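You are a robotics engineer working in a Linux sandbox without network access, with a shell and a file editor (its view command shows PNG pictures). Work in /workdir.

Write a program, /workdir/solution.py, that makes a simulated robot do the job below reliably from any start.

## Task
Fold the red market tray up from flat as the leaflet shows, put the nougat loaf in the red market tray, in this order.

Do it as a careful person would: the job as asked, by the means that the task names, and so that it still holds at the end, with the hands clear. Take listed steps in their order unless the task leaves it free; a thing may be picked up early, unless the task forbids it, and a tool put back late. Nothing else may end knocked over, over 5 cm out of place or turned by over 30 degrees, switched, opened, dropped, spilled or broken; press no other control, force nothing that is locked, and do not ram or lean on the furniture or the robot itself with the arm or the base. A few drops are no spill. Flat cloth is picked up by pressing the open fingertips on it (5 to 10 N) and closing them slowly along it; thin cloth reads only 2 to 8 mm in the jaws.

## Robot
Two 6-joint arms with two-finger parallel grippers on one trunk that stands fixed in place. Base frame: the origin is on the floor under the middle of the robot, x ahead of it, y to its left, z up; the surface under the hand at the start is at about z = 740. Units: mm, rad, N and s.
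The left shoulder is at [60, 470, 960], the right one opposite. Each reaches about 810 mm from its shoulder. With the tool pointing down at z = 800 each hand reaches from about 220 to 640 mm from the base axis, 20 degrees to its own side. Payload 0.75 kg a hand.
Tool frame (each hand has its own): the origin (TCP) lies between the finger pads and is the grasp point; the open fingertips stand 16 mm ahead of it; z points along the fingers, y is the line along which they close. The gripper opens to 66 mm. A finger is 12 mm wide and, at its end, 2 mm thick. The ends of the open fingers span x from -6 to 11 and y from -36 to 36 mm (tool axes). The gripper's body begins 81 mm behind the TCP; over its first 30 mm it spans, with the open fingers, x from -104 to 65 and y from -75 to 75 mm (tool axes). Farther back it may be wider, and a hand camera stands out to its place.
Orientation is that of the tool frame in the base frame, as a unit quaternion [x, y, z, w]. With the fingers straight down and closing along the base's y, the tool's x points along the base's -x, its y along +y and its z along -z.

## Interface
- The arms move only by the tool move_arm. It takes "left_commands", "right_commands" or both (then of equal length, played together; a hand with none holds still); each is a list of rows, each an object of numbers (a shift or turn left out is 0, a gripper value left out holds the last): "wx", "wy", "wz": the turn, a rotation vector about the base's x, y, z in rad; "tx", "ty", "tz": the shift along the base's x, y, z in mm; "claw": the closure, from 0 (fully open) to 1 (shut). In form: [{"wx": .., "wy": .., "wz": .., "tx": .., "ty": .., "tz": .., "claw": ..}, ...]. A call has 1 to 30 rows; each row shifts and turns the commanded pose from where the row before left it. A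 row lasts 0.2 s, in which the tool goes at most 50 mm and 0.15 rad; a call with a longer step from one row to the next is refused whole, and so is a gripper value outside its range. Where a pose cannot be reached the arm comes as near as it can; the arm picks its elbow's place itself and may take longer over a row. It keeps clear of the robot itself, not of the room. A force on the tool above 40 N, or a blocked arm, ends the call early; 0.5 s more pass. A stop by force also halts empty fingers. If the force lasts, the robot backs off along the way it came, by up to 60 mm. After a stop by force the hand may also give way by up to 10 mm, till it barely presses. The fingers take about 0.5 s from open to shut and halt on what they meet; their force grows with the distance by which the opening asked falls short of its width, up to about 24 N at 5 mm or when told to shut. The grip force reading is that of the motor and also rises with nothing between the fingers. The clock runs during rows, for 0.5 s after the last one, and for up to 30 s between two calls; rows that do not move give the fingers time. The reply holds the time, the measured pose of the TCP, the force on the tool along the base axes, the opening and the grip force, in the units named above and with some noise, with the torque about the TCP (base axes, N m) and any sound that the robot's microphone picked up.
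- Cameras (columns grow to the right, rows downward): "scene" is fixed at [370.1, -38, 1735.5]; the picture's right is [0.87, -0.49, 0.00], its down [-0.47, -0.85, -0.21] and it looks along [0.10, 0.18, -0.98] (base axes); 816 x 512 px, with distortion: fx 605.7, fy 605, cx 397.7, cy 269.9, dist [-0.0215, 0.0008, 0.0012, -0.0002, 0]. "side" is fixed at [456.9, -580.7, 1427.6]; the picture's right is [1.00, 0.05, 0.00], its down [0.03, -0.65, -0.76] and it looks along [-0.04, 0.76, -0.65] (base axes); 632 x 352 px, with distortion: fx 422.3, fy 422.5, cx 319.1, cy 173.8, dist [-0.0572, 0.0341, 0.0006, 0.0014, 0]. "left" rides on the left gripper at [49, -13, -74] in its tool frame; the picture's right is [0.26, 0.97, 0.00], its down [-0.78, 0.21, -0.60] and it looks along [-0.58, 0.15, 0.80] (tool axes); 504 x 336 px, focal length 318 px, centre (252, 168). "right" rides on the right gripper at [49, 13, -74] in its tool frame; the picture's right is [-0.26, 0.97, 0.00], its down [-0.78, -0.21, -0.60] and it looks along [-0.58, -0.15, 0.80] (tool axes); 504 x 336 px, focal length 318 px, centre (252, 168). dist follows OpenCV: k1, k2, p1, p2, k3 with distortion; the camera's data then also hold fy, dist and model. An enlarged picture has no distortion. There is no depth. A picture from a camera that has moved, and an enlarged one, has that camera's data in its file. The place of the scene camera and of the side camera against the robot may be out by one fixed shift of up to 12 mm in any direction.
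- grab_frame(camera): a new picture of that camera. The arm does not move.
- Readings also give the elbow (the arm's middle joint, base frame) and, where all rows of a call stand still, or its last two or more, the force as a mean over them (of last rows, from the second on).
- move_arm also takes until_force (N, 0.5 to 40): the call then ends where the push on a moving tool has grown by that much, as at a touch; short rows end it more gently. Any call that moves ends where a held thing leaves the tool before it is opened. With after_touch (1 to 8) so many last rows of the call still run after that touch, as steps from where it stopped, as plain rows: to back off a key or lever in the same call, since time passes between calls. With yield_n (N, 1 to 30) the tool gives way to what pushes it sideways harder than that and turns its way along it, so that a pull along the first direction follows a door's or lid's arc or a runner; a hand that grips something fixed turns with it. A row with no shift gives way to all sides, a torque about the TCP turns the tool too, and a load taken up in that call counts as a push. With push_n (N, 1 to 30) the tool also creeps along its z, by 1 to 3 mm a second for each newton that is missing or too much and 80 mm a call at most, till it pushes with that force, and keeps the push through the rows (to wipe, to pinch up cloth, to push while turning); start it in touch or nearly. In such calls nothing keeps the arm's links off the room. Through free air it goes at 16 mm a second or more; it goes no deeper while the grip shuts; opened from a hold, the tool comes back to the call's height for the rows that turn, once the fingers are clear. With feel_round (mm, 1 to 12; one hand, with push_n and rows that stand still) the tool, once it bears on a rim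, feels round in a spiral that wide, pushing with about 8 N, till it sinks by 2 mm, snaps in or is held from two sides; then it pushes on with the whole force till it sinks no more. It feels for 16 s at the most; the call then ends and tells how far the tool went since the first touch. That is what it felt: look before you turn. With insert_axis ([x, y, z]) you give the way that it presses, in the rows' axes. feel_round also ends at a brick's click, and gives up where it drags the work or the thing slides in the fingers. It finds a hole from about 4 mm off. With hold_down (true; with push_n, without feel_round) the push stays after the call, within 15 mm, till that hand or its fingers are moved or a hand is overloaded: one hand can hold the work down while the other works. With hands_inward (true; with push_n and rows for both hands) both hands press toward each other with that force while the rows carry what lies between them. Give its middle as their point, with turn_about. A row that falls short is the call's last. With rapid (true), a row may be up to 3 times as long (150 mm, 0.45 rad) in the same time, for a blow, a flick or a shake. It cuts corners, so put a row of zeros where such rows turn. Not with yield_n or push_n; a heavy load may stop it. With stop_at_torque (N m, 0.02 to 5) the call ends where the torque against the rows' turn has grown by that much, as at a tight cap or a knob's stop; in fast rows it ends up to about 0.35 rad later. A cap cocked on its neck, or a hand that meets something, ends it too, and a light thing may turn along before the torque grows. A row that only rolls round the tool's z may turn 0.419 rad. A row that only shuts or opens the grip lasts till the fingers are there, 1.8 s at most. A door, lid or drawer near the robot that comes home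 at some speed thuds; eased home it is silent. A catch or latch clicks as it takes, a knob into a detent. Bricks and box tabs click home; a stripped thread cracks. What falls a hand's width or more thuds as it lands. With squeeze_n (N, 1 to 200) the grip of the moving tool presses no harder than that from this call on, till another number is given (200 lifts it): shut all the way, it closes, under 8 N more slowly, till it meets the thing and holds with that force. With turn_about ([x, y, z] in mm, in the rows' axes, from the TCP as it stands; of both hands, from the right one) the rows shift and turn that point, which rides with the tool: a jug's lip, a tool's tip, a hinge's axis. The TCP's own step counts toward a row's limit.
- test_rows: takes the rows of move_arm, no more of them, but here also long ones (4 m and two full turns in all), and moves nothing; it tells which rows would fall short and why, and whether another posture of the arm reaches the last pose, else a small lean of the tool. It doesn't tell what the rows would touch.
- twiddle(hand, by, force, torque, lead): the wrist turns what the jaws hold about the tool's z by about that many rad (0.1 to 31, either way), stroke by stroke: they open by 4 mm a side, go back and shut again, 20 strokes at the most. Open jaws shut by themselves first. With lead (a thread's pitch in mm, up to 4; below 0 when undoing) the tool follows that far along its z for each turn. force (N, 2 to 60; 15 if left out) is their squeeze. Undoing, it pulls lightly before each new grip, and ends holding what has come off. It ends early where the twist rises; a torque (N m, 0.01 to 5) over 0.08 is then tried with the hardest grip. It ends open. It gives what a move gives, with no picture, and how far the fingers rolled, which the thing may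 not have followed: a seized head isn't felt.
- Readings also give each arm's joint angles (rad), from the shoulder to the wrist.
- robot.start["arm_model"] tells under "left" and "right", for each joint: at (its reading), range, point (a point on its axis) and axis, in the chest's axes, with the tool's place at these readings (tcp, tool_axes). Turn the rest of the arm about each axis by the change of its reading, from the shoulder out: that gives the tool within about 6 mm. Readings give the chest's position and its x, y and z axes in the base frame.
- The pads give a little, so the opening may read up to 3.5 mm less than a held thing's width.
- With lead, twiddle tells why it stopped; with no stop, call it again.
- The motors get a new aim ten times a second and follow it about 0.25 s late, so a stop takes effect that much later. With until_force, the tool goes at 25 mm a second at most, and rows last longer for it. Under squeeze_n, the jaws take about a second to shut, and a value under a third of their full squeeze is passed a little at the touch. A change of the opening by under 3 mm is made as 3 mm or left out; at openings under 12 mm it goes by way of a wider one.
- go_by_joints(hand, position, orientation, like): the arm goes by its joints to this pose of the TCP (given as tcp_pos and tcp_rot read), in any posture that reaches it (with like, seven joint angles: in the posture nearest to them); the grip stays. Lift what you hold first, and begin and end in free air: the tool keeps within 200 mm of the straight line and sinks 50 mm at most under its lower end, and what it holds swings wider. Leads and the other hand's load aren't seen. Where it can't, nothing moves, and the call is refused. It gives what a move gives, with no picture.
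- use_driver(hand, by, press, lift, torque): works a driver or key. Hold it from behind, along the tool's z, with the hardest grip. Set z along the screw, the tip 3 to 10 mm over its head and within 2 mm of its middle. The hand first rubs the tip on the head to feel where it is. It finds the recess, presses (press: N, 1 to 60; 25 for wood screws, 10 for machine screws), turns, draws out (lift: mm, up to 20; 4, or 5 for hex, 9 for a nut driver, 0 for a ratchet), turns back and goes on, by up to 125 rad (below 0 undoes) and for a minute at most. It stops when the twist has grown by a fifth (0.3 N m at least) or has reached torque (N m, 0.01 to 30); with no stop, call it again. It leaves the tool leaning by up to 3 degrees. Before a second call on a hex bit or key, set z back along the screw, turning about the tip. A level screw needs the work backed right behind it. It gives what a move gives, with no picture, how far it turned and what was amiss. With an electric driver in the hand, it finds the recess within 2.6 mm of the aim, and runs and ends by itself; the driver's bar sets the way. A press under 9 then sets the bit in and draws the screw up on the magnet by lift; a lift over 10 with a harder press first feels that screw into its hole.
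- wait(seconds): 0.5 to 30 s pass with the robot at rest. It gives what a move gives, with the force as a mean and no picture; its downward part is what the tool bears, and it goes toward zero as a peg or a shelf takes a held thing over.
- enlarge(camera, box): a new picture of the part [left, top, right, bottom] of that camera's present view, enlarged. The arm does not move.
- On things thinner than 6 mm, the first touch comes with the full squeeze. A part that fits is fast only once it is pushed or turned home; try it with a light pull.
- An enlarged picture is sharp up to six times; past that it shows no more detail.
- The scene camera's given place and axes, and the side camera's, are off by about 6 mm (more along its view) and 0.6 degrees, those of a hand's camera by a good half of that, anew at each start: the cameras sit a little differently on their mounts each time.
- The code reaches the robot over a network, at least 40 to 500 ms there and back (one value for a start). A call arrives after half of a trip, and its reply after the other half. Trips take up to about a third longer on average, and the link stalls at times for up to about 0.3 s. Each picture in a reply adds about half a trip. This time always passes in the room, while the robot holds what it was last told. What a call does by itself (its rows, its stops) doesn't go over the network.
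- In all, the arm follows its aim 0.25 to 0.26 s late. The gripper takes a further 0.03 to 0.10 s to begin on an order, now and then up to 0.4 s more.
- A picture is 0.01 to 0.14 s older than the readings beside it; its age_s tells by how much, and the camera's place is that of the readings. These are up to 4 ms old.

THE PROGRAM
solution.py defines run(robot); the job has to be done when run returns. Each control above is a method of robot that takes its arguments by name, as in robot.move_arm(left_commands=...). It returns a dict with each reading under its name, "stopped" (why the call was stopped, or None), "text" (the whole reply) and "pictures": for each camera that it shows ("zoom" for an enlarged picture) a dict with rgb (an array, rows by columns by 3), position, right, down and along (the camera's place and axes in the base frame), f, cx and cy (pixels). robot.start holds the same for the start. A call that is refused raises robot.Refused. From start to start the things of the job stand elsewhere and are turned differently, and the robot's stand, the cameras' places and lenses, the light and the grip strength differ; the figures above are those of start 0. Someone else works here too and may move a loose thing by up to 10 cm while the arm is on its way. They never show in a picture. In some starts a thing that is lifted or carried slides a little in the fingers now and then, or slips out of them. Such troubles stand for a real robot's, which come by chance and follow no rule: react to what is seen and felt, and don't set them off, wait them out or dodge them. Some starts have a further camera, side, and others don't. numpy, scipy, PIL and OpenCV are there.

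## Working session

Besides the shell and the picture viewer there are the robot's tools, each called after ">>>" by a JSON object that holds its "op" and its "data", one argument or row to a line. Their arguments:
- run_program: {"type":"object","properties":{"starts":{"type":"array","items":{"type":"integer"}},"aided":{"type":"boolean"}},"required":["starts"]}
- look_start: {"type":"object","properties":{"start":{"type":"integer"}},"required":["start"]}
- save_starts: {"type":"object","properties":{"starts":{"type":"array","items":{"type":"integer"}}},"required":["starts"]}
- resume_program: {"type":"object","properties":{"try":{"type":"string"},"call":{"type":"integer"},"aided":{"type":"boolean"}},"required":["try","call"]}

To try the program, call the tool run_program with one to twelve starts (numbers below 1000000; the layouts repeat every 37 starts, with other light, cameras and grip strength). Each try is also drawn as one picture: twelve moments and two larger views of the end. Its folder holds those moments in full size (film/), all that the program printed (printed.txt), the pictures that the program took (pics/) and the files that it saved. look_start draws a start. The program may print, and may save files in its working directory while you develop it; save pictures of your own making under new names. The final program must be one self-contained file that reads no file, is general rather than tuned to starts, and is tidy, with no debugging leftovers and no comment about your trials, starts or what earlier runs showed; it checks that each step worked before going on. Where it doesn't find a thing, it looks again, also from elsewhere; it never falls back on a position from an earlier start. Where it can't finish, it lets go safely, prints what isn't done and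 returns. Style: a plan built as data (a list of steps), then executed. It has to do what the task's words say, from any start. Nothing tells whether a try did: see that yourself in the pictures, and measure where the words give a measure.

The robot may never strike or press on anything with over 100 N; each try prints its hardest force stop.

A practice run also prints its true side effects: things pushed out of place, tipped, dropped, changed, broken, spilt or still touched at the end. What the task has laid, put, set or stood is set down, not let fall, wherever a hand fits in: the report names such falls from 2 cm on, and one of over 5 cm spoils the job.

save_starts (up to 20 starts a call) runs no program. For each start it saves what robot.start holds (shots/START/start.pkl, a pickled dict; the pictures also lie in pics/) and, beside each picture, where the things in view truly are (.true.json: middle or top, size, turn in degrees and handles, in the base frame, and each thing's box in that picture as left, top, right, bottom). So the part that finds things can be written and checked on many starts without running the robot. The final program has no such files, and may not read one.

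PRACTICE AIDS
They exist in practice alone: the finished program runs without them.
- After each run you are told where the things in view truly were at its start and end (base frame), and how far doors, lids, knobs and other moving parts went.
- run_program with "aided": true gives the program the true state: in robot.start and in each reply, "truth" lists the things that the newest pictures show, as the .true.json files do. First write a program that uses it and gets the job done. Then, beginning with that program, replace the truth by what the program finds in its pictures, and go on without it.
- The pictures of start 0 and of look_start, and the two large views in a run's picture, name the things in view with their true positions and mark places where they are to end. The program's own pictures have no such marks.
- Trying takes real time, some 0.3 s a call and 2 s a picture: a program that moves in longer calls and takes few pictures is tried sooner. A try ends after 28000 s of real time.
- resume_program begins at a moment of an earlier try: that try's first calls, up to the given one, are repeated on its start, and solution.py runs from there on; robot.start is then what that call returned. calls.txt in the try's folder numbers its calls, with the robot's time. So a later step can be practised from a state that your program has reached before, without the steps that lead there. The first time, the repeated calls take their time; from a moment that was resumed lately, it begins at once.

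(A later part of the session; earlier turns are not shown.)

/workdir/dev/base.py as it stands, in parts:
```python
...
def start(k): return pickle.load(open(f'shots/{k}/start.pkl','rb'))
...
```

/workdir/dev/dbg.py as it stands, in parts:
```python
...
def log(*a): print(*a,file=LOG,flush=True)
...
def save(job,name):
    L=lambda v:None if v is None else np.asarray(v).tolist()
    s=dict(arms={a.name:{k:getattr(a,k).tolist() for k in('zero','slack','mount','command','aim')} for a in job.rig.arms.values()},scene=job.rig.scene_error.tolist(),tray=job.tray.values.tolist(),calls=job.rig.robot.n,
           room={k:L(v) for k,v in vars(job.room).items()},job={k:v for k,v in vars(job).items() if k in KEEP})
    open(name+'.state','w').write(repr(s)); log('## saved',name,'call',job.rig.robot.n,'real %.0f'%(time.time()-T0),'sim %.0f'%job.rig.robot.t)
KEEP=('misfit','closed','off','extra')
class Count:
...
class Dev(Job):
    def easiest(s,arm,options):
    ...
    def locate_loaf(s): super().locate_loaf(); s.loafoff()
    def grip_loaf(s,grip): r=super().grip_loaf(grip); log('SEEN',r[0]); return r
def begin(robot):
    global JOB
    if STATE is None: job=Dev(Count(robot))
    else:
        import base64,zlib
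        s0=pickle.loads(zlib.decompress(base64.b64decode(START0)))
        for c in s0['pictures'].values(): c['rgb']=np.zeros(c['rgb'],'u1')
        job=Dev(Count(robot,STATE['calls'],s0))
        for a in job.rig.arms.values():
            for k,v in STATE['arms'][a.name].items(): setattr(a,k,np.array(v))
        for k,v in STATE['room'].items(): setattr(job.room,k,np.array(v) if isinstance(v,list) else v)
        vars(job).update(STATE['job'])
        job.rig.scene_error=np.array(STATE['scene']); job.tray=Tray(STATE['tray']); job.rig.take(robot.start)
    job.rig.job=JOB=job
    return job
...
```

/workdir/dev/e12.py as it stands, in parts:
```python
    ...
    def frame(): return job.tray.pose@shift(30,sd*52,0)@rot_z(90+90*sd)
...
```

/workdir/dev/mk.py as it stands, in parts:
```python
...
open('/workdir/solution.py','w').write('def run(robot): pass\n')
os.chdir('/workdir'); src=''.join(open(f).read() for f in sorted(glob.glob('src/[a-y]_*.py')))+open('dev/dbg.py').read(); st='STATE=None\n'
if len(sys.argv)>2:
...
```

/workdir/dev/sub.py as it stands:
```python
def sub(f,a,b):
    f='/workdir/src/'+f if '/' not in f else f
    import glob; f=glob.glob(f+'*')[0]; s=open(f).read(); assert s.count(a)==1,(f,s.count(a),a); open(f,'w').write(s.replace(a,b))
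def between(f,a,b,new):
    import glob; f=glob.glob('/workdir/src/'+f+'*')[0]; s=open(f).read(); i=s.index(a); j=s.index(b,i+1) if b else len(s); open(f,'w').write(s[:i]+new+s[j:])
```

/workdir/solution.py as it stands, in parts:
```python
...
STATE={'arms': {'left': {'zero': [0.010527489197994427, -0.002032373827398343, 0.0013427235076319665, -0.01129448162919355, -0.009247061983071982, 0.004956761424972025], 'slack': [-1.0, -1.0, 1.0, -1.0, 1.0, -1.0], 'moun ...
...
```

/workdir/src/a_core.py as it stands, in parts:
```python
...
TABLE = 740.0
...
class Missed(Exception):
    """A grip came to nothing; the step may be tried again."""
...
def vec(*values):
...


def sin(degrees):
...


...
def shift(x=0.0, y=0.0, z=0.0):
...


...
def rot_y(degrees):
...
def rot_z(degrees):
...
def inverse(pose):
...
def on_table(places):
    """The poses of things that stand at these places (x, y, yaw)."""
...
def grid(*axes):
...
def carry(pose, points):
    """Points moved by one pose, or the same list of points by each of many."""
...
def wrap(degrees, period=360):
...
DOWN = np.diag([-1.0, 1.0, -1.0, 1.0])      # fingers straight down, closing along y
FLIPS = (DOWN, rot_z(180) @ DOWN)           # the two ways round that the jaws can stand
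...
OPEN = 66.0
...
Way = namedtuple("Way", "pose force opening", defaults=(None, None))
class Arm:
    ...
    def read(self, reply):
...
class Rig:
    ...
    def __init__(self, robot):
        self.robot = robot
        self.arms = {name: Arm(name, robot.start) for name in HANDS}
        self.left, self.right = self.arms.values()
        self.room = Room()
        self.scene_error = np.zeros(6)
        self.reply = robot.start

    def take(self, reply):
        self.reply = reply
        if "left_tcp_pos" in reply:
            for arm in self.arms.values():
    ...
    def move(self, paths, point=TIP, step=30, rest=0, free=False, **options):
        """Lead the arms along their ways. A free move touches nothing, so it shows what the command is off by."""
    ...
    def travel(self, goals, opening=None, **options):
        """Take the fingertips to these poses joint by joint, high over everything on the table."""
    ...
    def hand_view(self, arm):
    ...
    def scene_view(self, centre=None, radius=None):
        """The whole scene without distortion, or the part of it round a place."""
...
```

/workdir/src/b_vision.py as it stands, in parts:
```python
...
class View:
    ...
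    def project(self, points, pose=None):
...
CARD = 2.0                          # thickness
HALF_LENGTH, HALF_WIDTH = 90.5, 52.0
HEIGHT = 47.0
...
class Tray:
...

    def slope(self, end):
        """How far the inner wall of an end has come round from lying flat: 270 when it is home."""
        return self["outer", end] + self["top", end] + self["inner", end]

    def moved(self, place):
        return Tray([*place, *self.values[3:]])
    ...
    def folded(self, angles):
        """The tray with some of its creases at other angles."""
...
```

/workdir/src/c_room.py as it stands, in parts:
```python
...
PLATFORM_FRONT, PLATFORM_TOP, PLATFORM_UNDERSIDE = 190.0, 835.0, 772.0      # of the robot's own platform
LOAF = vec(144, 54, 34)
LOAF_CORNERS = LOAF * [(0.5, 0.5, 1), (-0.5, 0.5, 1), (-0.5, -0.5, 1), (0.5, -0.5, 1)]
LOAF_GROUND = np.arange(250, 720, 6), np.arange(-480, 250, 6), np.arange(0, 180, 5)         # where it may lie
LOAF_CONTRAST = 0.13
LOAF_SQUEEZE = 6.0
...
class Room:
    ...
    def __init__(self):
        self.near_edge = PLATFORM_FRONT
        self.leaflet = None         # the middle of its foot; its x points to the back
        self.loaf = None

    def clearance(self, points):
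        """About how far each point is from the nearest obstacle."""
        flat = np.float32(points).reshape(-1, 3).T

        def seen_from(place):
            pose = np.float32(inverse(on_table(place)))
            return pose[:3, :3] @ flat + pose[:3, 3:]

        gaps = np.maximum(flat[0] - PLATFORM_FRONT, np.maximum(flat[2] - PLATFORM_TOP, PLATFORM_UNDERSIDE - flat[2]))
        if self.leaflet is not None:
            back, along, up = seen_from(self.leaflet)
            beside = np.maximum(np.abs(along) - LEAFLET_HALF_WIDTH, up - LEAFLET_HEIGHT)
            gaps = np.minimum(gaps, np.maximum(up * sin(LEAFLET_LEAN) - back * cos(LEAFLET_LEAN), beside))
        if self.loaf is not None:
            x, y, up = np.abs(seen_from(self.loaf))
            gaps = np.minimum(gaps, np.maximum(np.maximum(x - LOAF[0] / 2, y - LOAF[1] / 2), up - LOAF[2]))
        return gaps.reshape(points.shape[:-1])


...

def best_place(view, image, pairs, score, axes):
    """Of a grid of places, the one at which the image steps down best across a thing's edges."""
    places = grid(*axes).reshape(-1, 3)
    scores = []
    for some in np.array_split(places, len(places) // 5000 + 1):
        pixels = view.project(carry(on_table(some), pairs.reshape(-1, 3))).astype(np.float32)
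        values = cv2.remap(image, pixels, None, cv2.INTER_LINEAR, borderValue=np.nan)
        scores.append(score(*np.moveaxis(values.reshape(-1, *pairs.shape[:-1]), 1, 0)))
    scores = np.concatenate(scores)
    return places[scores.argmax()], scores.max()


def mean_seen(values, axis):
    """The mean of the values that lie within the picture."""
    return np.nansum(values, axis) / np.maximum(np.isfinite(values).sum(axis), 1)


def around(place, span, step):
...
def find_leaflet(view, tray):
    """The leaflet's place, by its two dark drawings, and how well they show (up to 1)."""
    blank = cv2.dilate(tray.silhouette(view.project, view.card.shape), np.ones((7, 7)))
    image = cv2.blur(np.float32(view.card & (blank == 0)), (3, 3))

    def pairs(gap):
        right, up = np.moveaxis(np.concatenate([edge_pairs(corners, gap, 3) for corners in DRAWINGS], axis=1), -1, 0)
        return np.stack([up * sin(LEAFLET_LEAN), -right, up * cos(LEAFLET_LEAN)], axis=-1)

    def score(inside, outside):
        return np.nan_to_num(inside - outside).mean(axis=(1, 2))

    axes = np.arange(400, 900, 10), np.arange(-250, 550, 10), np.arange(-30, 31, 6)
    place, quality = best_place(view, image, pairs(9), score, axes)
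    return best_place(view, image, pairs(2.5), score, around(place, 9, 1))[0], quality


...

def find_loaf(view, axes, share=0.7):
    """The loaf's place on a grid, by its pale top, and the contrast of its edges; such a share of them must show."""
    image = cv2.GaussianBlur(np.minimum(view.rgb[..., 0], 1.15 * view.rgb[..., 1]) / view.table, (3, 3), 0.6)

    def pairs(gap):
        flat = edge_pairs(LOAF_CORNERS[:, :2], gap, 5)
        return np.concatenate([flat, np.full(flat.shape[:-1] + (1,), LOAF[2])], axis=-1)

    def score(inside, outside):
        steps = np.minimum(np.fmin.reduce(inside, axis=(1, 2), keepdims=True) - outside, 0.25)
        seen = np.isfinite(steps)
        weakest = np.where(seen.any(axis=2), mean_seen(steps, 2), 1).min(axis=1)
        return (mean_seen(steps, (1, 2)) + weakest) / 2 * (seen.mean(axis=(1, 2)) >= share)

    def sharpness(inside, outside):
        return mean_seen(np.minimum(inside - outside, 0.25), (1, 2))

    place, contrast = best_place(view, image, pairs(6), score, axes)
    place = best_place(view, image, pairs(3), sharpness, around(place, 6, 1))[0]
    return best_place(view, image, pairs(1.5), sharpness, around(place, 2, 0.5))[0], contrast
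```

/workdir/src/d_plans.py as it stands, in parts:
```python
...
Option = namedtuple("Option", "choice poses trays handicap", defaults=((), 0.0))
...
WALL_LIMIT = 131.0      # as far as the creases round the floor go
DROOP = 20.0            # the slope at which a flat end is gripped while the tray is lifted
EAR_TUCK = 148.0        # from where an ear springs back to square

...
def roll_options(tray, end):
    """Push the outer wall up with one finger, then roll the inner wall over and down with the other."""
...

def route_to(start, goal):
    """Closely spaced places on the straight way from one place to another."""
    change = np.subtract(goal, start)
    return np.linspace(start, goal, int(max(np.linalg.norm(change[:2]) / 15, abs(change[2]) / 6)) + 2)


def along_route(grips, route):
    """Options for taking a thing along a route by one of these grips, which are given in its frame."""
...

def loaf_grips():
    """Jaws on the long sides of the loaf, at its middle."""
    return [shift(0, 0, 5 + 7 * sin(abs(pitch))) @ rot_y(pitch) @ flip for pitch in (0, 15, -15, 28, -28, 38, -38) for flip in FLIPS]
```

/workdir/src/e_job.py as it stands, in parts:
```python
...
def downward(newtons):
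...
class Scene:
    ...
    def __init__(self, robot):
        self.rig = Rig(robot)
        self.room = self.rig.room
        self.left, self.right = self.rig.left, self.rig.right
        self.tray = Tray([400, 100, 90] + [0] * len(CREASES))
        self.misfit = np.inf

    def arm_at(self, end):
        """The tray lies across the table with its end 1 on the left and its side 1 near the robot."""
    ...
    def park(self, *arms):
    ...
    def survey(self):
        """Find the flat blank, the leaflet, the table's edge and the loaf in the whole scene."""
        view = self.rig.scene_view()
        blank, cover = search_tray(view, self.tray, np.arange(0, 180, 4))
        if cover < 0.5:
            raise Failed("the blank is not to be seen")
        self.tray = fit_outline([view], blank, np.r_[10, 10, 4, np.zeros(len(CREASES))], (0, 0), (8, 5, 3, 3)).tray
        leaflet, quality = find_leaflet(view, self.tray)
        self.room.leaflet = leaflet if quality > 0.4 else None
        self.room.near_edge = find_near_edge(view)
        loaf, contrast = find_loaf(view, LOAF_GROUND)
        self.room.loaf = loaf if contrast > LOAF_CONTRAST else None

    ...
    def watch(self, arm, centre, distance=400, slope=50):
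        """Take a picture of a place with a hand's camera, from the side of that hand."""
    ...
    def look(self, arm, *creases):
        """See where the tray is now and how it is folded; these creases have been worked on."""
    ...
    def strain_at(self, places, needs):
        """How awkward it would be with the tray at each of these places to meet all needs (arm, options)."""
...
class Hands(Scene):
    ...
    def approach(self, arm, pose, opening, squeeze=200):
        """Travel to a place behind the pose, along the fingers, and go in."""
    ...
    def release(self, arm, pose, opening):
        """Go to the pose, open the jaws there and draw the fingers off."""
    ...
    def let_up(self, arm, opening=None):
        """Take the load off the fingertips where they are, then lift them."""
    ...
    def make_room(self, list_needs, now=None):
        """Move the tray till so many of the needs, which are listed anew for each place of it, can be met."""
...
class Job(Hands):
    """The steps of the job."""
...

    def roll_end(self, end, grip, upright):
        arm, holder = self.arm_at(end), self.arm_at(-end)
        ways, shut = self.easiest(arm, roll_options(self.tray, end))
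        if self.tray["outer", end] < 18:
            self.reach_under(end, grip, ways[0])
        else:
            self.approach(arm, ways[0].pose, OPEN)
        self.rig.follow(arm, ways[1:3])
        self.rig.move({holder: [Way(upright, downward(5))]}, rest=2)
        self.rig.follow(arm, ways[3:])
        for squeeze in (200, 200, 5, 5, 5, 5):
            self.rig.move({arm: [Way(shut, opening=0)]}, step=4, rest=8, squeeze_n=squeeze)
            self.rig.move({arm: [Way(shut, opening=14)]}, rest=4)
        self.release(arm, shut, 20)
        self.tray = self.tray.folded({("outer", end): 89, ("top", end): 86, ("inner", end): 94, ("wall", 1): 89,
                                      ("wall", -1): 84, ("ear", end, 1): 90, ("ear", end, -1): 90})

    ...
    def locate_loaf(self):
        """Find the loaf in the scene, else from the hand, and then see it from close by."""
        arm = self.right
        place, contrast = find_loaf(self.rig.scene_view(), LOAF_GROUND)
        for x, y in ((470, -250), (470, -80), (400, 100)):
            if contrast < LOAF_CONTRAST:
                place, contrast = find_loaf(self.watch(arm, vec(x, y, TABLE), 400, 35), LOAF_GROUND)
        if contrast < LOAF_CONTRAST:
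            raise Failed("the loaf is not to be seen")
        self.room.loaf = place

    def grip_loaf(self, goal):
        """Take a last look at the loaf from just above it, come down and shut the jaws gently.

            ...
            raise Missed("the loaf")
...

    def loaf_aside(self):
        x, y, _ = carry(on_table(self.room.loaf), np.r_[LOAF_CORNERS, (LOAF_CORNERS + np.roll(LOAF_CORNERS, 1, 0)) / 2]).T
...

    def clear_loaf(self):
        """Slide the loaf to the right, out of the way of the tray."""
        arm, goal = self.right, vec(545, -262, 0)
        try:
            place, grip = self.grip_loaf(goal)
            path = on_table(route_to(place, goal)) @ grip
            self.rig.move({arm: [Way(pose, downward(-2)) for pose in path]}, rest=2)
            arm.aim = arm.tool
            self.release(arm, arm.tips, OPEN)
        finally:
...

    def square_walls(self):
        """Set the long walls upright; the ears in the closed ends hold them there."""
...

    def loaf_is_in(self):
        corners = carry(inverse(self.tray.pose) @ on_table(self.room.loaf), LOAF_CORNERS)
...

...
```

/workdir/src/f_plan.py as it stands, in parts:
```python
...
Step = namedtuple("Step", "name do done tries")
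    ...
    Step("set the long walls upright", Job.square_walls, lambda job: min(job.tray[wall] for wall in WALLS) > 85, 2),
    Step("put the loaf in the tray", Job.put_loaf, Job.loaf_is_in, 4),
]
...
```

View /workdir/start0/pics/000_scene.png

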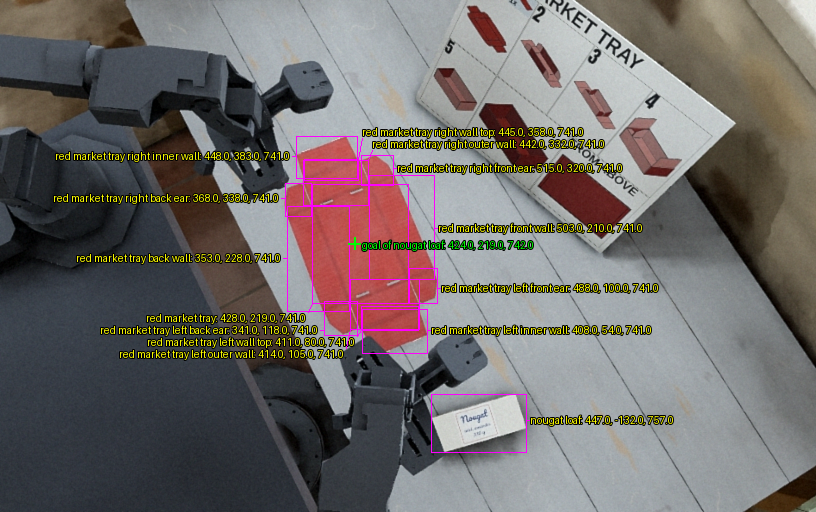

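```bash
cd /workdir && ls -ld --time-style=full-iso runs/063* runs/064* runs/055* runs/054*; for r in 063_start0 063_start2 063_start4 063_start5; do ls -l --time-style=full-iso runs/$r | awk '{print $7,$9}' | sort | sed -n '2p;$p'; done; grep -h "saved" runs/055_start0/log.txt runs/06[0-4]*/log.txt; dev/C 067 | tail -30; cat dev/e36.py
```

```text
drwxr-xr-x 4 agent agent 4096 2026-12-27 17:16:06.901274516 +0000 runs/054_start0
drwxr-xr-x 4 agent agent 4096 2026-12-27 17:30:53.825305083 +0000 runs/055_start0
drwxr-xr-x 4 agent agent 4096 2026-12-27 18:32:31.853432534 +0000 runs/063_start0
drwxr-xr-x 4 agent agent 4096 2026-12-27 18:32:40.753432840 +0000 runs/063_start2
drwxr-xr-x 4 agent agent 4096 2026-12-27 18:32:29.625432457 +0000 runs/063_start4
drwxr-xr-x 4 agent agent 4096 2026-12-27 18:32:40.413432829 +0000 runs/063_start5
drwxr-xr-x 4 agent agent 4096 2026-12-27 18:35:29.517438657 +0000 runs/064_start2
drwxr-xr-x 4 agent agent 4096 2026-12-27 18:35:21.673438386 +0000 runs/064_start4
00:00:00.000000000 calls.txt
18:32:31.833432533 film
00:00:00.000000000 calls.txt
18:32:40.693432838 film
00:00:00.000000000 calls.txt
18:32:29.601432456 film
00:00:00.000000000 calls.txt
18:32:40.389432828 film
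## saved s1 call 49 real 19 sim 166
## saved s2 call 96 real 118 sim 306
## saved s3 call 153 real 238 sim 485
## saved s4 call 199 real 364 sim 632
## saved s5 call 245 real 480 sim 770
## saved fail call 356 real 768 sim 1113
## saved roll357 call 357 real 102 sim 1022
## saved s7 call 396 real 193 sim 1111
## saved s8 call 396 real 193 sim 1111
## saved fail call 451 real 326 sim 1293
## saved s0 call 39 real 103 sim 125
## saved s0 call 42 real 112 sim 144
## saved s0 call 40 real 99 sim 124
## saved s0 call 44 real 112 sim 143
## saved s0 call 42 real 98 sim 144
## saved s0 call 40 real 92 sim 124
   FINE w+=90.7 w-=91.6 o+=89.4 t+=87.6 i+=91.5 o-=89.5 t-=90.4 i-=90.0
LOOK 406 @396,-52/89 w+=90 e++=90 e-+=89 w-=93 e+-=88 e--=89 o+=89 t+=87 i+=92 o-=87 t-=89 i-=90
   off [-1.1 -0.7  0.3] 
 * run left option 0 strain 0.85
   409 approach<<module>  l e[0,0,-1] r[0,0,0] F[8,6,0] w30.0 | 
   410 approach<<module>  l e[0,0,2] r[0,0,0] F[-1,-1,2] w30.0 | 
   TEXT 411 heard: click, click
   411 <module><_run_code  l e[-1,1,0] r[0,0,0] F[0,0,9] w30.0 | t+=90 i+=90
   FINE w+=90.7 w-=91.0 o+=89.4 t+=89.6 i+=90.0 o-=89.5 t-=90.4 i-=90.0
   412 <module><_run_code  l e[-1,1,0] r[0,0,0] F[4,3,12] w30.0 | t+=92
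   FINE w+=90.6 w-=90.8 o+=89.5 t+=91.8 i+=88.8 o-=89.5 t-=90.4 i-=90.0
   413 <module><_run_code  l e[0,0,-1] r[0,0,0] F[2,0,18] w30.0 | t+=96 i+=85
   FINE w+=90.6 w-=90.7 o+=89.5 t+=95.8 i+=84.8 o-=89.5 t-=90.4 i-=90.0
   414 let_up<<module>  l e[0,1,-3] r[0,0,0] F[-1,0,-4] w30.0 | 
   FINE w+=90.6 w-=90.7 o+=89.5 t+=96.0 i+=84.6 o-=89.5 t-=90.4 i-=90.0
 * run left option 1 strain 0.82
   416 approach<<module>  l e[-1,0,1] r[0,0,0] F[-1,-1,3] w24.0 | 
   417 approach<<module>  l e[0,0,1] r[0,0,0] F[0,0,2] w24.0 | 
   418 <module><_run_code  l e[0,0,1] r[0,0,0] F[-2,-2,1] w24.0 | 
   419 <module><_run_code  l e[0,1,0] r[0,0,0] F[-1,-1,6] w5.3 | 
   FINE w+=90.6 w-=90.6 o+=89.7 t+=95.8 i+=84.8 o-=89.5 t-=90.4 i-=90.0
   420 <module><_run_code  l e[0,0,0] r[0,0,0] F[-2,-1,0] w14.4 | 
   FINE w+=90.6 w-=90.6 o+=89.5 t+=95.7 i+=84.8 o-=89.5 t-=90.4 i-=89.9
   421 <module><_run_code  l e[1,1,0] r[0,0,0] F[0,0,1] w6.0 | 
   FINE w+=90.6 w-=90.6 o+=89.5 t+=95.7 i+=84.8 o-=89.5 t-=90.4 i-=89.9
   422 <module><_run_code  l e[1,1,0] r[0,0,0] F[-1,1,0] w13.9 | 
   FINE w+=90.6 w-=90.6 o+=89.5 t+=95.7 i+=84.8 o-=89.5 t-=90.4 i-=89.9
   423 release<<module>  l e[0,1,-3] r[0,0,0] F[-1,0,-4] w19.9 | 
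LOOK 426 @395,-52/89 w+=90 e++=90 e-+=89 w-=92 e+-=87 e--=89 o+=90 t+=87 i+=92 o-=87 t-=89 i-=90
   off [-1.2 -1.  -0.2] t+-8 i++7
def fine(job):
    t=true_tray(job); log('   FINE',' '.join('%s=%.1f'%(nm(k),t[k]) for k in CREASES if k[0]!='ear'))
def run(robot):
    global CHEAT
    job=begin(robot); CHEAT=True; rig=job.rig; fine(job)
    wall=('wall',-1); options=list(square_options(job.tray,wall)); arm=job.handier(options); grip,upright=job.easiest(arm,options)
    job.approach(arm,grip,26); job.shut(arm,grip); rig.move({arm:[Way(upright)]},rest=6); fine(job); job.release(arm,upright,20); fine(job); job.park(job.right); job.look(job.left)
    arm=job.left; end=1
    top=[job.tray.pose@shift(88*end,0,49)@rot_z(h)@DOWN for h in (0,180)]
    pose=job.easiest(arm,[Option(p,[p]) for p in top]); job.approach(arm,shift(0,0,6)@pose,30)
    for f in (4,8,14): rig.move({arm:[Way(pose),Way(pose,downward(f))]},step=3,rest=3); fine(job)
    job.let_up(arm); fine(job)
    ways,shut=job.easiest(arm,roll_options(job.tray,end)); job.approach(arm,shift(0,0,20)@shut,24); rig.move({arm:[Way(shut)]},step=10)
    for s in (200,5):
        rig.move({arm:[Way(shut,opening=0)]},rest=8,squeeze_n=s); fine(job); rig.move({arm:[Way(shut,opening=14)]},rest=4); fine(job)
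    job.release(arm,shut,20); job.look(arm); side(job)
```

```bash
cd /workdir && python3 - <<'E'
import pickle
s=pickle.load(open('shots/0/start.pkl','rb'))
print(s.keys()); print(s['text'][:300])
E
cat dev/rooms.json | head -c 600; cat dev/q6.py
```

```text
dict_keys(['stopped', 'text', 'time', 'left_tcp_pos', 'left_tcp_rot', 'left_ft_force', 'left_moment', 'left_grip_width', 'left_gripper_force', 'left_joint angles', 'left_elbow', 'right_tcp_pos', 'right_tcp_rot', 'right_ft_force', 'right_moment', 'right_grip_width', 'right_gripper_force', 'right_joint angles', 'right_elbow', 'chest position', 'chest axes', 'pictures', 'arm_model'])
time: 0.0
left_tcp_pos: [344.7, 299.5, 1015.1]
left_tcp_rot: [0.002, 1.0, 0.003, -0.005]
left_ft_force: [0.4, 0.4, 0.7]
left_moment: [0.02, 0.04, -0.04]
left_grip_width: 66.0
left_gripper_force: 0.1
left_joint angles: [0.539, -0.07, 0.0, 1.803, 0.0, 1.422, 0.536]
left_elbow: [93.0, 450.0, 1263.0]
ri
{"0": {"leaflet": [714.0, 198.0, 20.0], "edge": 272.0}, "1": {"leaflet": [619.0, -11.0, 16.0], "edge": 256.0}, "2": {"leaflet": [695.0, 271.0, 15.0], "edge": 300.0}, "3": {"leaflet": [684.0, 146.0, -5.0], "edge": 308.0}, "4": {"leaflet": [729.0, 78.0, -2.0], "edge": 248.0}, "5": {"leaflet": [603.0, 53.0, -8.0], "edge": 190.0}, "6": {"leaflet": [573.0, 46.0, 16.0], "edge": 190.0}, "7": {"leaflet": [539.0, 58.0, 1.0], "edge": 190.0}, "8": {"leaflet": [773.0, 149.0, -8.0], "edge": 312.0}, "9": {"leaflet": [684.0, -5.0, 1.0], "edge": 264.0}, "10": {"leaflet": [526.0, 130.0, 9.0], "edge": 190.0}, "exec(open('/workdir/dev/base.py').read())
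import time,sys
R=json.load(open('dev/rooms.json'))
class Rb: pass
def job_for(k):
    r=Rb(); r.start=start(k); j=Job(r); j.room.leaflet=np.array(R[str(k)]['leaflet']); j.room.near_edge=min(R[str(k)]['edge'],312) if k not in(32,33) else 255
    t=things(k)['red market tray']; j.tray=Tray([*t['centre'][:2],t['yaw']%180]+[0]*12); j.room.loaf=vec(512,-245,90); return j
def dry(k):
    j=job_for(k); t0=time.time(); out=['%2d yaw %3d'%(k,j.tray.place[2])]
    def mv(goal): j.tray=j.tray.moved(goal); out.append('->(%d,%d,%d)'%tuple(goal))
    j.move_tray=mv; j.look=lambda *a:None
    def op(name,opts,ch):
        o=list(opts); r=j.rate(j.left,o,np.eye(4)[None])[:,0]; i=np.maximum(r,.75).argmin(); out.append('%s%.2f'%(name,r[i]-o[i].handicap))
        if not name.startswith('P'): j.tray=j.tray.moved(o[i].choice[2])
        j.tray=j.tray.folded(ch)
    j.pinch_ear=lambda a,e:op('P%+d%+d '%e[1:],pinch_options(j.tray,e),{e:24})
    j.lift_wall=lambda a,e:op('L',lift_options(j.tray,e),{('wall',e[2]):30})
    j.bend_wall=lambda a,w:op('B',bend_options(j.tray,w),{w:77})
    while j.walls_up()<2: j.raise_wall()
    for e in(-1,1): j.make_room(lambda:j.end_needs(e)); out.append('E%.2f'%j.strain_at(j.tray.place,j.end_needs(e)))
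    print(*out,'%.0fs'%(time.time()-t0),flush=True)
if __name__=='__main__':
    for k in eval(sys.argv[1]): dry(k)
```

```bash
cd /workdir && cp -r src dev/src_ctx6 && python3 - <<'E'
exec(open('dev/sub.py').read())
# clicks
sub('a_','''        self.reply = robot.start

    def take(self, reply):
        self.reply = reply
''','''        self.clicks = 0
        self.reply = robot.start

    def take(self, reply):
        self.reply = reply
        self.clicks += sum(line.count("click") for line in reply["text"].splitlines() if line.startswith("heard"))
''')
# room: boxes
sub('c_','''        self.loaf = None

    def clear''','''        self.loaf = None
        self.tray = None            # only while it is finished and the loaf is being moved

    def clear''')
sub('c_','''        if self.loaf is not None:
            x, y, up = np.abs(seen_from(self.loaf))
            gaps = np.minimum(gaps, np.maximum(np.maximum(x - LOAF[0] / 2, y - LOAF[1] / 2), up - LOAF[2]))
''','''        for place, (length, width, height) in ((self.loaf, LOAF), (self.tray, FINISHED_TRAY)):
            if place is not None:
                x, y, up = np.abs(seen_from(place))
                gaps = np.minimum(gaps, np.maximum(np.maximum(x - length / 2, y - width / 2), up - height))
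''')
sub('c_','LOAF = vec(144, 54, 34)\n','FINISHED_TRAY = 2 * vec(HALF_LENGTH, HALF_WIDTH, HEIGHT / 2) + CARD\nLOAF = vec(144, 54, 34)\n')
sub('b_','''    def slope(self, end):
        """How far the inner wall of an end has come round from lying flat: 270 when it is home."""
        return self["outer", end] + self["top", end] + self["inner", end]

''','')
sub('d_','DROOP = 20.0            # the slope at which a flat end is gripped while the tray is lifted\n','')
sub('d_','''def route_to(start, goal):''','''def top_options(tray, end):
    """Both fingertips on the narrow top of a closed end."""
    for flip in FLIPS:
        pose = tray.pose @ shift((HALF_LENGTH - 2.5) * end, 0, FINISHED_TRAY[2]) @ flip
        yield Option(pose, [pose])


def route_to(start, goal):''')
between('d_','def loaf_grips():','','''def loaf_grips():
    """Jaws on the long sides of the loaf, at its middle."""
    return [shift(0, 0, 5 + 7 * sin(abs(pitch))) @ rot_y(pitch) @ flip
            for pitch in (0, 15, -15, 28, -28, 38, -38) for flip in FLIPS]


def loaf_hold(end):
    """Jaws on the long sides of the loaf near one end; the hand leans out to leave room for the other."""
    return rot_z(90 - 90 * end) @ shift(42, 0, 8) @ rot_y(24) @ DOWN


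def above_loaf(grip):
    """The grip, drawn back along the fingers till they are just clear of the loaf."""
    return grip @ shift(0, 0, (LOAF[2] + 16 - grip[2, 3]) / grip[2, 2])
''')
sub('d_','EAR_TUCK =','''LOAF_WAITS = 192.0      # the loaf is lifted from this far to the right of the tray's middle
LOAF_LIFT = 60.0
EAR_TUCK =''')
between('e_','        for squeeze in (200, 200, 5, 5, 5, 5):','        self.tray = self.tray.folded({("outer", end): 89','''        self.pump(end, shut)
''')
sub('e_','''    def roll_end(self, end, grip, upright):''','''    def till_home(self, end, moves):
        """Make one move after the other till the two tabs of the end have clicked into their slots."""
        for ways, options in moves:
            if self.tabs[end] < 2:
                before = self.rig.clicks
                self.rig.move({self.arm_at(end): ways}, **options)
                self.tabs[end] += self.rig.clicks - before

    def pump(self, end, pose):
        """Squeeze the two walls of an end together again and again, which works the inner one down."""
        for squeeze in (200, 200, 5, 5, 5, 5, 200, 5):
            self.till_home(end, [([Way(pose, opening=0)], dict(step=4, rest=8, squeeze_n=squeeze)),
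                                 ([Way(pose, opening=14)], dict(rest=4))])
        self.release(self.arm_at(end), pose, 20)

    def roll_end(self, end, grip, upright):''')
sub('e_','''        self.misfit = np.inf
''','''        self.misfit = np.inf
        self.tabs = {1: 0, -1: 0}       # how many have been heard to click at each end
''')
between('e_','    def grip_loaf(self, goal):','    def loaf_aside','''    def grip_loaf(self, place, grips):
        """Take a last look at the loaf from just above it, come down and shut the jaws gently; gives its place."""
        def poses(loaf, grip_of):
            return {arm: [Way(on_table(loaf) @ pose) for pose in grip_of(grip)] for arm, grip in grips.items()}

        self.room.loaf = None
        for arm, grip in grips.items():
            self.rig.travel({arm: on_table(place) @ above_loaf(grip)}, OPEN, squeeze_n=LOAF_SQUEEZE)
        self.rig.move(poses(place, lambda grip: [above_loaf(grip)]), free=True)
        seen, contrast = find_loaf([self.rig.hand_view(arm) for arm in grips], around(place, 12, 3), 0.45)
        if contrast < LOAF_CONTRAST or np.abs(seen - place).max() > 10:
            raise Missed("the loaf")
        self.rig.move(poses(seen, lambda grip: [above_loaf(grip), grip]), step=12)
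        self.rig.move({arm: [Way(on_table(seen) @ grip, opening=0)] for arm, grip in grips.items()}, rest=7,
                      squeeze_n=LOAF_SQUEEZE)
        if not self.holds_loaf(grips):
            self.leave_loaf(grips)
            raise Missed("the loaf")
        return seen

    def holds_loaf(self, arms):
        return all(LOAF[1] - 13 < arm.opening < LOAF[1] + 3 for arm in arms)

    def leave_loaf(self, arms):
        paths = {}
        for arm in arms:
            tips, arm.aim = arm.tips, arm.tool
            paths[arm] = [Way(tips), Way(tips, opening=62), Way(tips), Way(tips), Way(shift(0, 0, LOAF_LIFT + 10) @ tips)]
        self.rig.move(paths, step=15)

    def slide_loaf(self, goal):
        arm, place, self.room.loaf = self.right, self.room.loaf, None
        place[2] = goal[2] + wrap(place[2] - goal[2], 180)
        grip = inverse(on_table(place)) @ self.easiest(arm, along_route(loaf_grips(), route_to(place, goal)))[0]
        path = on_table(route_to(self.grip_loaf(place, {arm: grip}), goal)) @ grip
        self.rig.move({arm: [Way(pose, downward(-2)) for pose in path]}, rest=2)
        self.leave_loaf([arm])

''')
between('e_','    def clear_loaf(self):','    def square_walls','''    def clear_loaf(self):
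        """Slide the loaf to the right, out of the way of the tray."""
        try:
            self.slide_loaf(vec(545, -262, 0))
        finally:
            self.park(self.right)
            self.locate_loaf()

''')
between('e_','    def loaf_is_in(self):','','''    def seat_tabs(self):
        """Press on the top of an end whose tabs have not clicked; if they still don't, squeeze its walls again."""
        for end in (1, -1):
            arm = self.arm_at(end)
            if self.tabs[end] < 2 and self.rig.clicks < 4:
                top = self.easiest(arm, top_options(self.tray, end))
                self.approach(arm, shift(0, 0, 6) @ top, 30)
                self.till_home(end, [([Way(top, downward(newtons))], dict(step=3, rest=3)) for newtons in (2, 4, 6, 8)])
                self.let_up(arm)
                if self.tabs[end] < 2:
                    _, shut = self.easiest(arm, roll_options(self.tray, end))
                    self.approach(arm, shift(0, 0, 20) @ shut, OPEN)
                    self.pump(end, shut)
                self.look(arm)

    def carry_needs(self):
        route = self.tray.pose @ [shift(-LOAF_WAITS), shift(-LOAF_WAITS / 2, 0, LOAF_LIFT), shift()]
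        return [(self.arm_at(end), [Option(None, route @ loaf_hold(end), [self.tray])]) for end in (1, -1)]

    def carry_loaf(self):
        """With both hands, lift the loaf just over the tray's end and set it down on the floor."""
        def lead(poses, upward=1.6, **options):
            paths = {arm: [Way(pose @ grip, downward(-upward)) for pose in poses] for arm, grip in grips.items()}
            return self.rig.move(paths, **options) and self.holds_loaf(grips)

        grips = {self.arm_at(end): loaf_hold(end) for end in (1, -1)}
        place, goal = self.room.loaf, self.tray.place
        place[2] = goal[2] + wrap(place[2] - goal[2], 180)
        place = self.grip_loaf(place, grips)
        heights = np.linspace(0, LOAF_LIFT, 9)
        if lead([shift(0, 0, z) @ on_table(place) for z in heights], free=True):
            lead(shift(0, 0, LOAF_LIFT) @ on_table(route_to(place, goal)), free=True)
            place = goal
        lead([shift(0, 0, z) @ on_table(place) for z in heights[:0:-1]], free=True)
        lead([shift(0, 0, z) @ on_table(place) for z in (5, CARD, CARD)], -1, rest=2)
        self.leave_loaf(grips)

    def loaf_in_tray(self):
        """The loaf's x, y and yaw in the tray's frame."""
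        return vec(*carry(inverse(self.tray.pose), on_table(self.room.loaf)[:3, 3])[:2],
                   wrap(self.room.loaf[2] - self.tray.place[2], 180))

    def loaf_is_in(self):
        return np.all(np.abs(self.loaf_in_tray()) < (22, 28, 20))

    def put_loaf(self):
        """Slide the loaf up to the tray's right end or, if it is there, lift it in."""
        try:
            if np.all(np.abs(self.loaf_in_tray() + (LOAF_WAITS, 0, 0)) < (18, 25, 12)):
                self.carry_loaf()
            else:
                self.room.tray = self.tray.place
                self.slide_loaf(vec(*carry(self.tray.pose, vec(-LOAF_WAITS, 0, 0))[:2], self.tray.place[2]))
        finally:
            self.room.tray = None
            self.park(self.left, self.right)
            self.locate_loaf()

    def place_tray(self):
        self.make_room(self.carry_needs)
        self.park(self.left, self.right)
        self.locate_loaf()
''')
sub('e_','find_loaf(view, LOAF_GROUND)','find_loaf([view], LOAF_GROUND)')
sub('e_','find_loaf(self.rig.scene_view(), LOAF_GROUND)','find_loaf([self.rig.scene_view()], LOAF_GROUND)')
sub('e_','find_loaf(self.watch(arm, vec(x, y, TABLE), 400, 35), LOAF_GROUND)','find_loaf([self.watch(arm, vec(x, y, TABLE), 400, 35)], LOAF_GROUND)')
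# multi-view best_place
between('c_','def best_place(','def mean_seen','''def best_place(images, pairs, score, axes):
    """Of a grid of places, the one at which the images, by view, step down best across a thing's edges."""
    places = grid(*axes).reshape(-1, 3)
    scores = []
    for some in np.array_split(places, len(places) // 5000 + 1):
        points = carry(on_table(some), pairs.reshape(-1, 3))
        values = np.array([cv2.remap(image, np.float32(view.project(points)), None, cv2.INTER_LINEAR, borderValue=np.nan)
                           for view, image in images.items()])
        scores.append(score(*np.moveaxis(np.fmax.reduce(values).reshape(-1, *pairs.shape[:-1]), 1, 0)))
    scores = np.concatenate(scores)
    return places[scores.argmax()], scores.max()


''')
sub('c_','image = cv2.blur(np.float32(view.card & (blank == 0)), (3, 3))','images = {view: cv2.blur(np.float32(view.card & (blank == 0)), (3, 3))}')
sub('c_','def find_loaf(view, axes','def find_loaf(views, axes')
sub('c_','''    image = cv2.GaussianBlur(np.minimum(view.rgb[..., 0], 1.15 * view.rgb[..., 1]) / view.table, (3, 3), 0.6)
''','''    images = {view: cv2.GaussianBlur(np.minimum(view.rgb[..., 0], 1.15 * view.rgb[..., 1]) / view.table, (3, 3), 0.6)
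              for view in views}
''')
s=open('src/c_room.py').read().replace('best_place(view, image,','best_place(images,'); open('src/c_room.py','w').write(s)
sub('f_','''    Step("put the loaf in the tray", Job.put_loaf, Job.loaf_is_in, 4),''','''    Step("press the tabs home", Job.seat_tabs, lambda job: job.rig.clicks >= 4, 3),
    Step("bring the tray within reach of both hands", Job.place_tray, lambda job: job.strain_at(job.tray.place, job.carry_needs()) < 1.05, 2),
    Step("put the loaf in the tray", Job.put_loaf, Job.loaf_is_in, 8),''')
sub('dev/dbg.py',"KEEP=('misfit','closed','off','extra')","KEEP=('misfit','tabs','off','extra')")
sub('dev/dbg.py',"calls=job.rig.robot.n,","calls=job.rig.robot.n,clicks=job.rig.clicks,")
sub('dev/dbg.py',"job.rig.take(robot.start)","job.rig.take(robot.start); job.rig.clicks=STATE.get('clicks',0)")
sub('dev/dbg.py',"def grip_loaf(s,grip): r=super().grip_loaf(grip); log('SEEN',r[0]); return r","def grip_loaf(s,place,grips): r=super().grip_loaf(place,grips); log('SEEN',r,'expected',place); return r")
E
python3 dev/mk.py 'job.rig.clicks=2; job.tabs[-1]=2; play(job,8)' 060 s8
```

```text
runs/060_start0/s8.state 396
```

>>> {"op": "resume_program", "data": {
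  "try": "060_start0",
  "call": 396,
  "aided": true
}}

```text
start 0: the program ran to its end; ended at 1478 s after 114 calls; force stops 0; side effects: nougat loaf broken; picture: runs/068_start0/film.png
truly, at the start (base frame, mm): red market tray middle [428.0, 219.0, 741.0], turned 83.0 degrees; nougat loaf middle [447.0, -132.0, 757.0], turned -13.0 degrees; red market tray inside top [424.0, 219.0, 742.0], turned 83.0 degrees; red market tray left inner wall middle [408.0, 54.0, 741.0], turned to -0.0 degrees (shut 90.0, open 0.0); red market tray left wall top middle [411.0, 80.0, 741.0], turned to -0.0 degrees (shut 90.0, open 0.0); red market tray right back ear middle [368.0, 338.0, 741.0], turned to 0.0 degrees (shut 90.0, open 0.0); red market tray back wall middle [353.0, 228.0, 741.0], turned to -0.0 degrees (shut 90.0, open 0.0); red market tray left outer wall middle [414.0, 105.0, 741.0], turned to 0.0 degrees (shut 90.0, open 0.0); red market tray left back ear middle [341.0, 118.0, 741.0], turned to 0.0 degrees (shut 90.0, open 0.0); red market tray right outer wall middle [442.0, 332.0, 741.0], turned to 0.0 degrees (shut 90.0, open 0.0); red market tray right wall top middle [445.0, 358.0, 741.0], turned to -0.0 degrees (shut 90.0, open 0.0); red market tray right inner wall middle [448.0, 383.0, 741.0], turned to -0.0 degrees (shut 90.0, open 0.0); red market tray left front ear middle [488.0, 100.0, 741.0], turned to -0.0 degrees (shut 90.0, open 0.0); red market tray right front ear middle [515.0, 320.0, 741.0], turned to 0.0 degrees (shut 90.0, open 0.0); red market tray front wall middle [503.0, 210.0, 741.0], turned to -0.0 degrees (shut 90.0, open 0.0)
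truly, at the end (base frame, mm): red market tray middle [374.0, 93.0, 741.0], turned 90.0 degrees; nougat loaf middle [379.0, -99.0, 757.0], turned -93.0 degrees; red market tray inside top [370.0, 93.0, 742.0], turned 90.0 degrees; red market tray right wall top middle [375.0, 182.0, 788.0], turned to 88.7 degrees (shut 90.0, open 0.0); red market tray right outer wall middle [375.0, 184.0, 765.0], turned to 89.4 degrees (shut 90.0, open 0.0); red market tray right inner wall middle [375.0, 179.0, 765.0], turned to 90.4 degrees (shut 90.0, open 0.0); red market tray right front ear middle [405.0, 181.0, 763.0], turned to 89.4 degrees (shut 90.0, open 0.0); red market tray back wall middle [323.0, 93.0, 765.0], turned to 90.8 degrees (shut 90.0, open 0.0); red market tray front wall middle [426.0, 93.0, 765.0], turned to 89.4 degrees (shut 90.0, open 0.0)
truly, parts that move: red market tray left inner wall turns from 90 (shut) to 0 (open) degrees: -0 at the start, -0 to 90 on the way, 90 at the end; red market tray left wall top turns from 90 (shut) to 0 (open) degrees: -0 at the start, -0 to 90.4 on the way, 90.4 at the end; red market tray right back ear turns from 90 (shut) to 0 (open) degrees: 0 at the start, 0 to 89.5 on the way, 89.5 at the end; red market tray back wall turns from 90 (shut) to 0 (open) degrees: -0 at the start, -0 to 90.8 on the way, 90.8 at the end; red market tray left outer wall turns from 90 (shut) to 0 (open) degrees: 0 at the start, 0 to 89.5 on the way, 89.5 at the end; red market tray left back ear turns from 90 (shut) to 0 (open) degrees: 0 at the start, 0 to 89.5 on the way, 89.5 at the end; red market tray right outer wall turns from 90 (shut) to 0 (open) degrees: 0 at the start, 0 to 89.8 on the way, 89.4 at the end; red market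 tray right wall top turns from 90 (shut) to 0 (open) degrees: -0 at the start, -0 to 88.7 on the way, 88.7 at the end
put the loaf in the tray: missed the loaf
put the loaf in the tray: missed the loaf
put the loaf in the tray: missed the loaf
put the loaf in the tray: missed the loaf
put the loaf in the tray: missed the loaf
FAILED put the loaf in the tray
```

```bash
cd /workdir && dev/C 068 . 220 | head -70; ls runs/068_start0/pics | grep png | tr '\n' ' '
```

```text
runs/068_start0/
#### STEP 8 set the long walls upright
## saved s8 call 396 real 0 sim 0
#### STEP 9 press the tabs home
 * seat_tabs left option 0 strain 0.83
   398 travel<approach  l e[1,-1,1] r[0,0,0] F[8,5,0] w30.0 | @396,-52/90 w+=91 e++=89 e-+=90 w-=87 e+-=89 e--=89 o+=89 t+=88 i+=92 o-=89 t-=90 i-=90 loaf510,-241,757/-90
   TEXT 401 heard: click, click
   401 till_home<seat_tabs  l e[1,2,0] r[0,0,0] F[1,1,6] w30.0 | w-=89
   402 let_up<seat_tabs  l e[1,2,-5] r[0,0,0] F[-1,0,-2] w30.0 | 
LOOK 406 @394,-52/90 w+=91 e++=90 e-+=89 w-=91 e+-=89 e--=89 o+=89 t+=87 i+=92 o-=88 t-=89 i-=90
   off [-1.  -1.1 -0.1] 
## saved s9 call 406 real 14 sim 1138
#### STEP 10 bring the tray within reach of both hands
 * to [374.  90.  90.]
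 * move_tray left option 4 strain 0.76
   410 shut<slide  l e[-2,-2,1] r[0,0,0] F[0,0,1] w1.0 | @398,-52/90
   411 slide<move_tray  l e[-1,1,-1] r[0,0,0] F[-4,-4,-3] w1.0 | @374,90/90
   412 release<slide  l e[-1,-1,-1] r[0,0,0] F[-3,-5,-2] w30.0 | 
LOOK 415 @376,90/89 w+=89 e++=90 e-+=89 w-=94 e+-=88 e--=89 o+=89 t+=87 i+=92 o-=88 t-=88 i-=90
   off [ 1.5 -0.6 -0.6] w-+4
LOAF [ 508.  -244.5   90. ] off [-2.  -3.5  0. ] z 757.0 tilt 0
## saved s10 call 418 real 37 sim 1169
#### STEP 11 put the loaf in the tray
 * slide_loaf right option 0 strain 0.27
   420 grip_loaf<grip_loaf  r e[0,2,-3] r[0,0,0] F[4,-7,-1] w65.8 | 
   422 grip_loaf<grip_loaf  r e[1,-1,2] r[0,0,0] F[1,-1,3] w65.8 | 
   423 grip_loaf<grip_loaf  r e[0,0,0] r[0,0,0] F[1,-1,4] w46.3 | 
SEEN [ 511.  -245.    90.5] expected [ 508.  -244.5   90. ]
   424 slide_loaf<put_loaf  r e[0,-3,2] r[0,0,0] F[-6,5,1] w46.3 | loaf376,-99,757/-91
   425 leave_loaf<slide_loaf  r e[1,-1,-1] r[0,0,-1] F[0,0,-4] w62.2 | 
LOAF [ 373.5 -102.5   89. ] off [-2.5 -3.5  0. ] z 757.0 tilt 0
   431 grip_loaf<grip_loaf  l e[1,1,-4] r[0,0,0] F[-7,-6,-3] w66.0 r e[0,0,0] r[0,0,0] F[3,-5,-2] w66.0 | 
   434 grip_loaf<grip_loaf  l e[1,-1,3] r[0,0,0] F[6,4,2] w66.0 r e[-1,0,-1] r[0,0,0] F[-3,3,3] w66.0 | 
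   435 grip_loaf<grip_loaf  l e[-2,0,3] r[0,0,0] F[1,0,1] w42.5 r e[0,-1,-1] r[0,0,0] F[-3,3,1] w42.2 | 
SEEN [ 375.5 -101.    90. ] expected [ 373.5 -102.5   89. ]
   436 lead<carry_loaf  l e[-1,2,-4] r[0,0,0] F[-1,0,-6] w40.8 r e[0,0,-1] r[0,0,-1] F[1,0,-5] w40.8 | loaf376,-99,812/-90
   437 lead<carry_loaf  l e[-1,0,7] r[0,1,0] F[0,0,0] w39.4 r e[0,-2,1] r[0,0,-1] F[1,-1,1] w39.4 | loaf377,-99,765/-90
   438 lead<carry_loaf  l e[0,2,1] r[0,0,0] F[8,7,6] w39.6 r e[-1,1,1] r[0,0,0] F[-3,3,7] w39.6 | loaf374,-99,757/-91
   439 leave_loaf<carry_loaf  l e[3,-3,-4] r[0,-1,0] F[-1,-1,-4] w61.7 r e[-1,0,-1] r[0,1,0] F[0,0,-4] w61.7 | 
LOAF [ 373.5 -102.5   89.5] off [-0.5 -3.5  0.5] z 757.0 tilt 0
   444 travel<grip_loaf  l e[0,0,-1] r[0,0,0] F[-1,-1,2] w65.5 | loaf315,-121,757/-91
   446 grip_loaf<grip_loaf  l e[1,-1,-1] r[0,0,0] F[7,4,1] w65.5 r e[-1,-1,-1] r[0,0,0] F[0,0,-4] w65.8 | 
LOAF [ 314. -124.   89.] off [-1. -3.  0.] z 757.0 tilt 0
 * slide_loaf right option 0 strain 0.34
   453 grip_loaf<grip_loaf  r e[2,-1,1] r[0,0,0] F[0,0,-3] w65.8 | 
   455 grip_loaf<grip_loaf  r e[-2,0,-1] r[0,0,0] F[0,0,2] w65.8 | 
   456 grip_loaf<grip_loaf  r e[-2,1,-3] r[0,0,0] F[1,1,1] w41.5 | loaf312,-121,757/-91
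SEEN [ 313.  -122.5   88.5] expected [ 314. -124.   89.]
   457 slide_loaf<put_loaf  r e[1,1,1] r[0,0,0] F[-4,3,3] w42.2 | loaf372,-98,757/-90
   458 leave_loaf<slide_loaf  r e[-1,0,-3] r[0,0,0] F[0,0,-4] w62.2 | 
LOAF [ 371. -101.   90.] off [-1. -3.  0.] z 757.0 tilt 0
   464 grip_loaf<grip_loaf  l e[-1,0,0] r[0,0,0] F[6,5,1] w65.5 r e[-1,1,-1] r[0,0,0] F[1,-2,-4] w66.0 | 
   467 grip_loaf<grip_loaf  l e[1,0,1] r[0,0,0] F[6,5,3] w65.5 r e[0,0,1] r[0,0,0] F[-2,4,3] w66.0 | 
   468 grip_loaf<grip_loaf  l e[-1,0,0] r[0,0,0] F[7,4,4] w38.9 r e[2,-3,1] r[0,0,0] F[-2,1,3] w38.9 | 
   469 leave_loaf<grip_loaf  l e[1,0,-5] r[0,-1,0] F[0,0,-4] w61.9 r e[0,-1,1] r[0,0,0] F[0,0,-4] w61.9 | loaf374,-99,757/-90
LOAF [ 373.  -102.    89.5] off [-1.  -3.  -0.5] z 757.0 tilt 0
   476 grip_loaf<grip_loaf  l e[1,0,-2] r[0,0,0] F[5,4,2] w66.0 r e[0,0,0] r[0,0,0] F[2,-5,-4] w66.0 | 
   479 grip_loaf<grip_loaf  l e[1,0,1] r[0,0,0] F[6,4,2] w66.0 r e[0,0,0] r[0,0,0] F[-3,3,3] w66.0 | 
   480 grip_loaf<grip_loaf  l e[-3,0,1] r[0,1,0] F[2,1,4] w38.6 r e[1,-2,0] r[0,0,-1] F[-3,3,3] w38.6 | 
   481 leave_loaf<grip_loaf  l e[-1,1,-6] r[0,0,0] F[-1,0,-3] w61.7 r e[0,0,-1] r[0,0,0] F[0,1,-4] w61.7 | 
LOAF [ 374.  -102.5   89.5] off [-1.  -3.5  0.5] z 757.0 tilt 0
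   488 grip_loaf<grip_loaf  l e[1,-1,-3] r[0,0,0] F[-2,-2,-4] w65.8 r e[-2,0,-1] r[0,0,0] F[1,-1,-4] w65.8 | 
   491 grip_loaf<grip_loaf  l e[1,0,2] r[0,0,0] F[7,5,2] w65.8 r e[0,0,1] r[0,0,0] F[-2,3,3] w65.8 | 
   492 grip_loaf<grip_loaf  l e[-3,0,1] r[0,1,0] F[0,-1,1] w38.9 r e[1,-2,1] r[0,0,0] F[-2,1,2] w38.9 | loaf377,-99,757/-92
   493 leave_loaf<grip_loaf  l e[0,1,-3] r[0,0,0] F[-1,-1,-4] w61.9 r e[1,1,0] r[0,0,0] F[1,1,-4] w61.9 | 
LOAF [ 375.5 -102.    88.5] off [-1.5 -3.   0.5] z 757.0 tilt 0
   500 grip_loaf<grip_loaf  l e[0,-1,0] r[0,0,0] F[0,1,-2] w66.0 r e[1,2,-1] r[0,0,0] F[2,0,-2] w66.0 | 
   503 grip_loaf<grip_loaf  l e[2,-1,0] r[0,0,0] F[6,5,1] w66.0 r e[0,0,0] r[0,0,0] F[-2,3,3] w66.0 | 
   504 grip_loaf<grip_loaf  l e[-1,0,0] r[0,0,0] F[4,3,2] w39.1 r e[0,-2,-1] r[0,0,0] F[-3,4,1] w39.1 | loaf379,-99,757/-93
   505 leave_loaf<grip_loaf  l e[1,1,-5] r[0,0,0] F[0,0,-4] w62.2 r e[0,-1,0] r[0,0,0] F[0,1,-4] w62.2 | 
455_zoom.png 464_left.png 465_zoom.png 473_left.png 474_zoom.png 477_zoom.png 481_right.png 487_zoom.png 492_left.png 493_right.png 503_zoom.png 508_left.png 509_right.png 512_zoom.png 515_right.png 521_zoom.png 527_left.png 528_right.png 534_zoom.png 539_left.png 540_right.png 547_zoom.png 552_left.png 553_right.png 559_zoom.png 564_left.png 565_right.png 572_zoom.png 574_right.png 
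```

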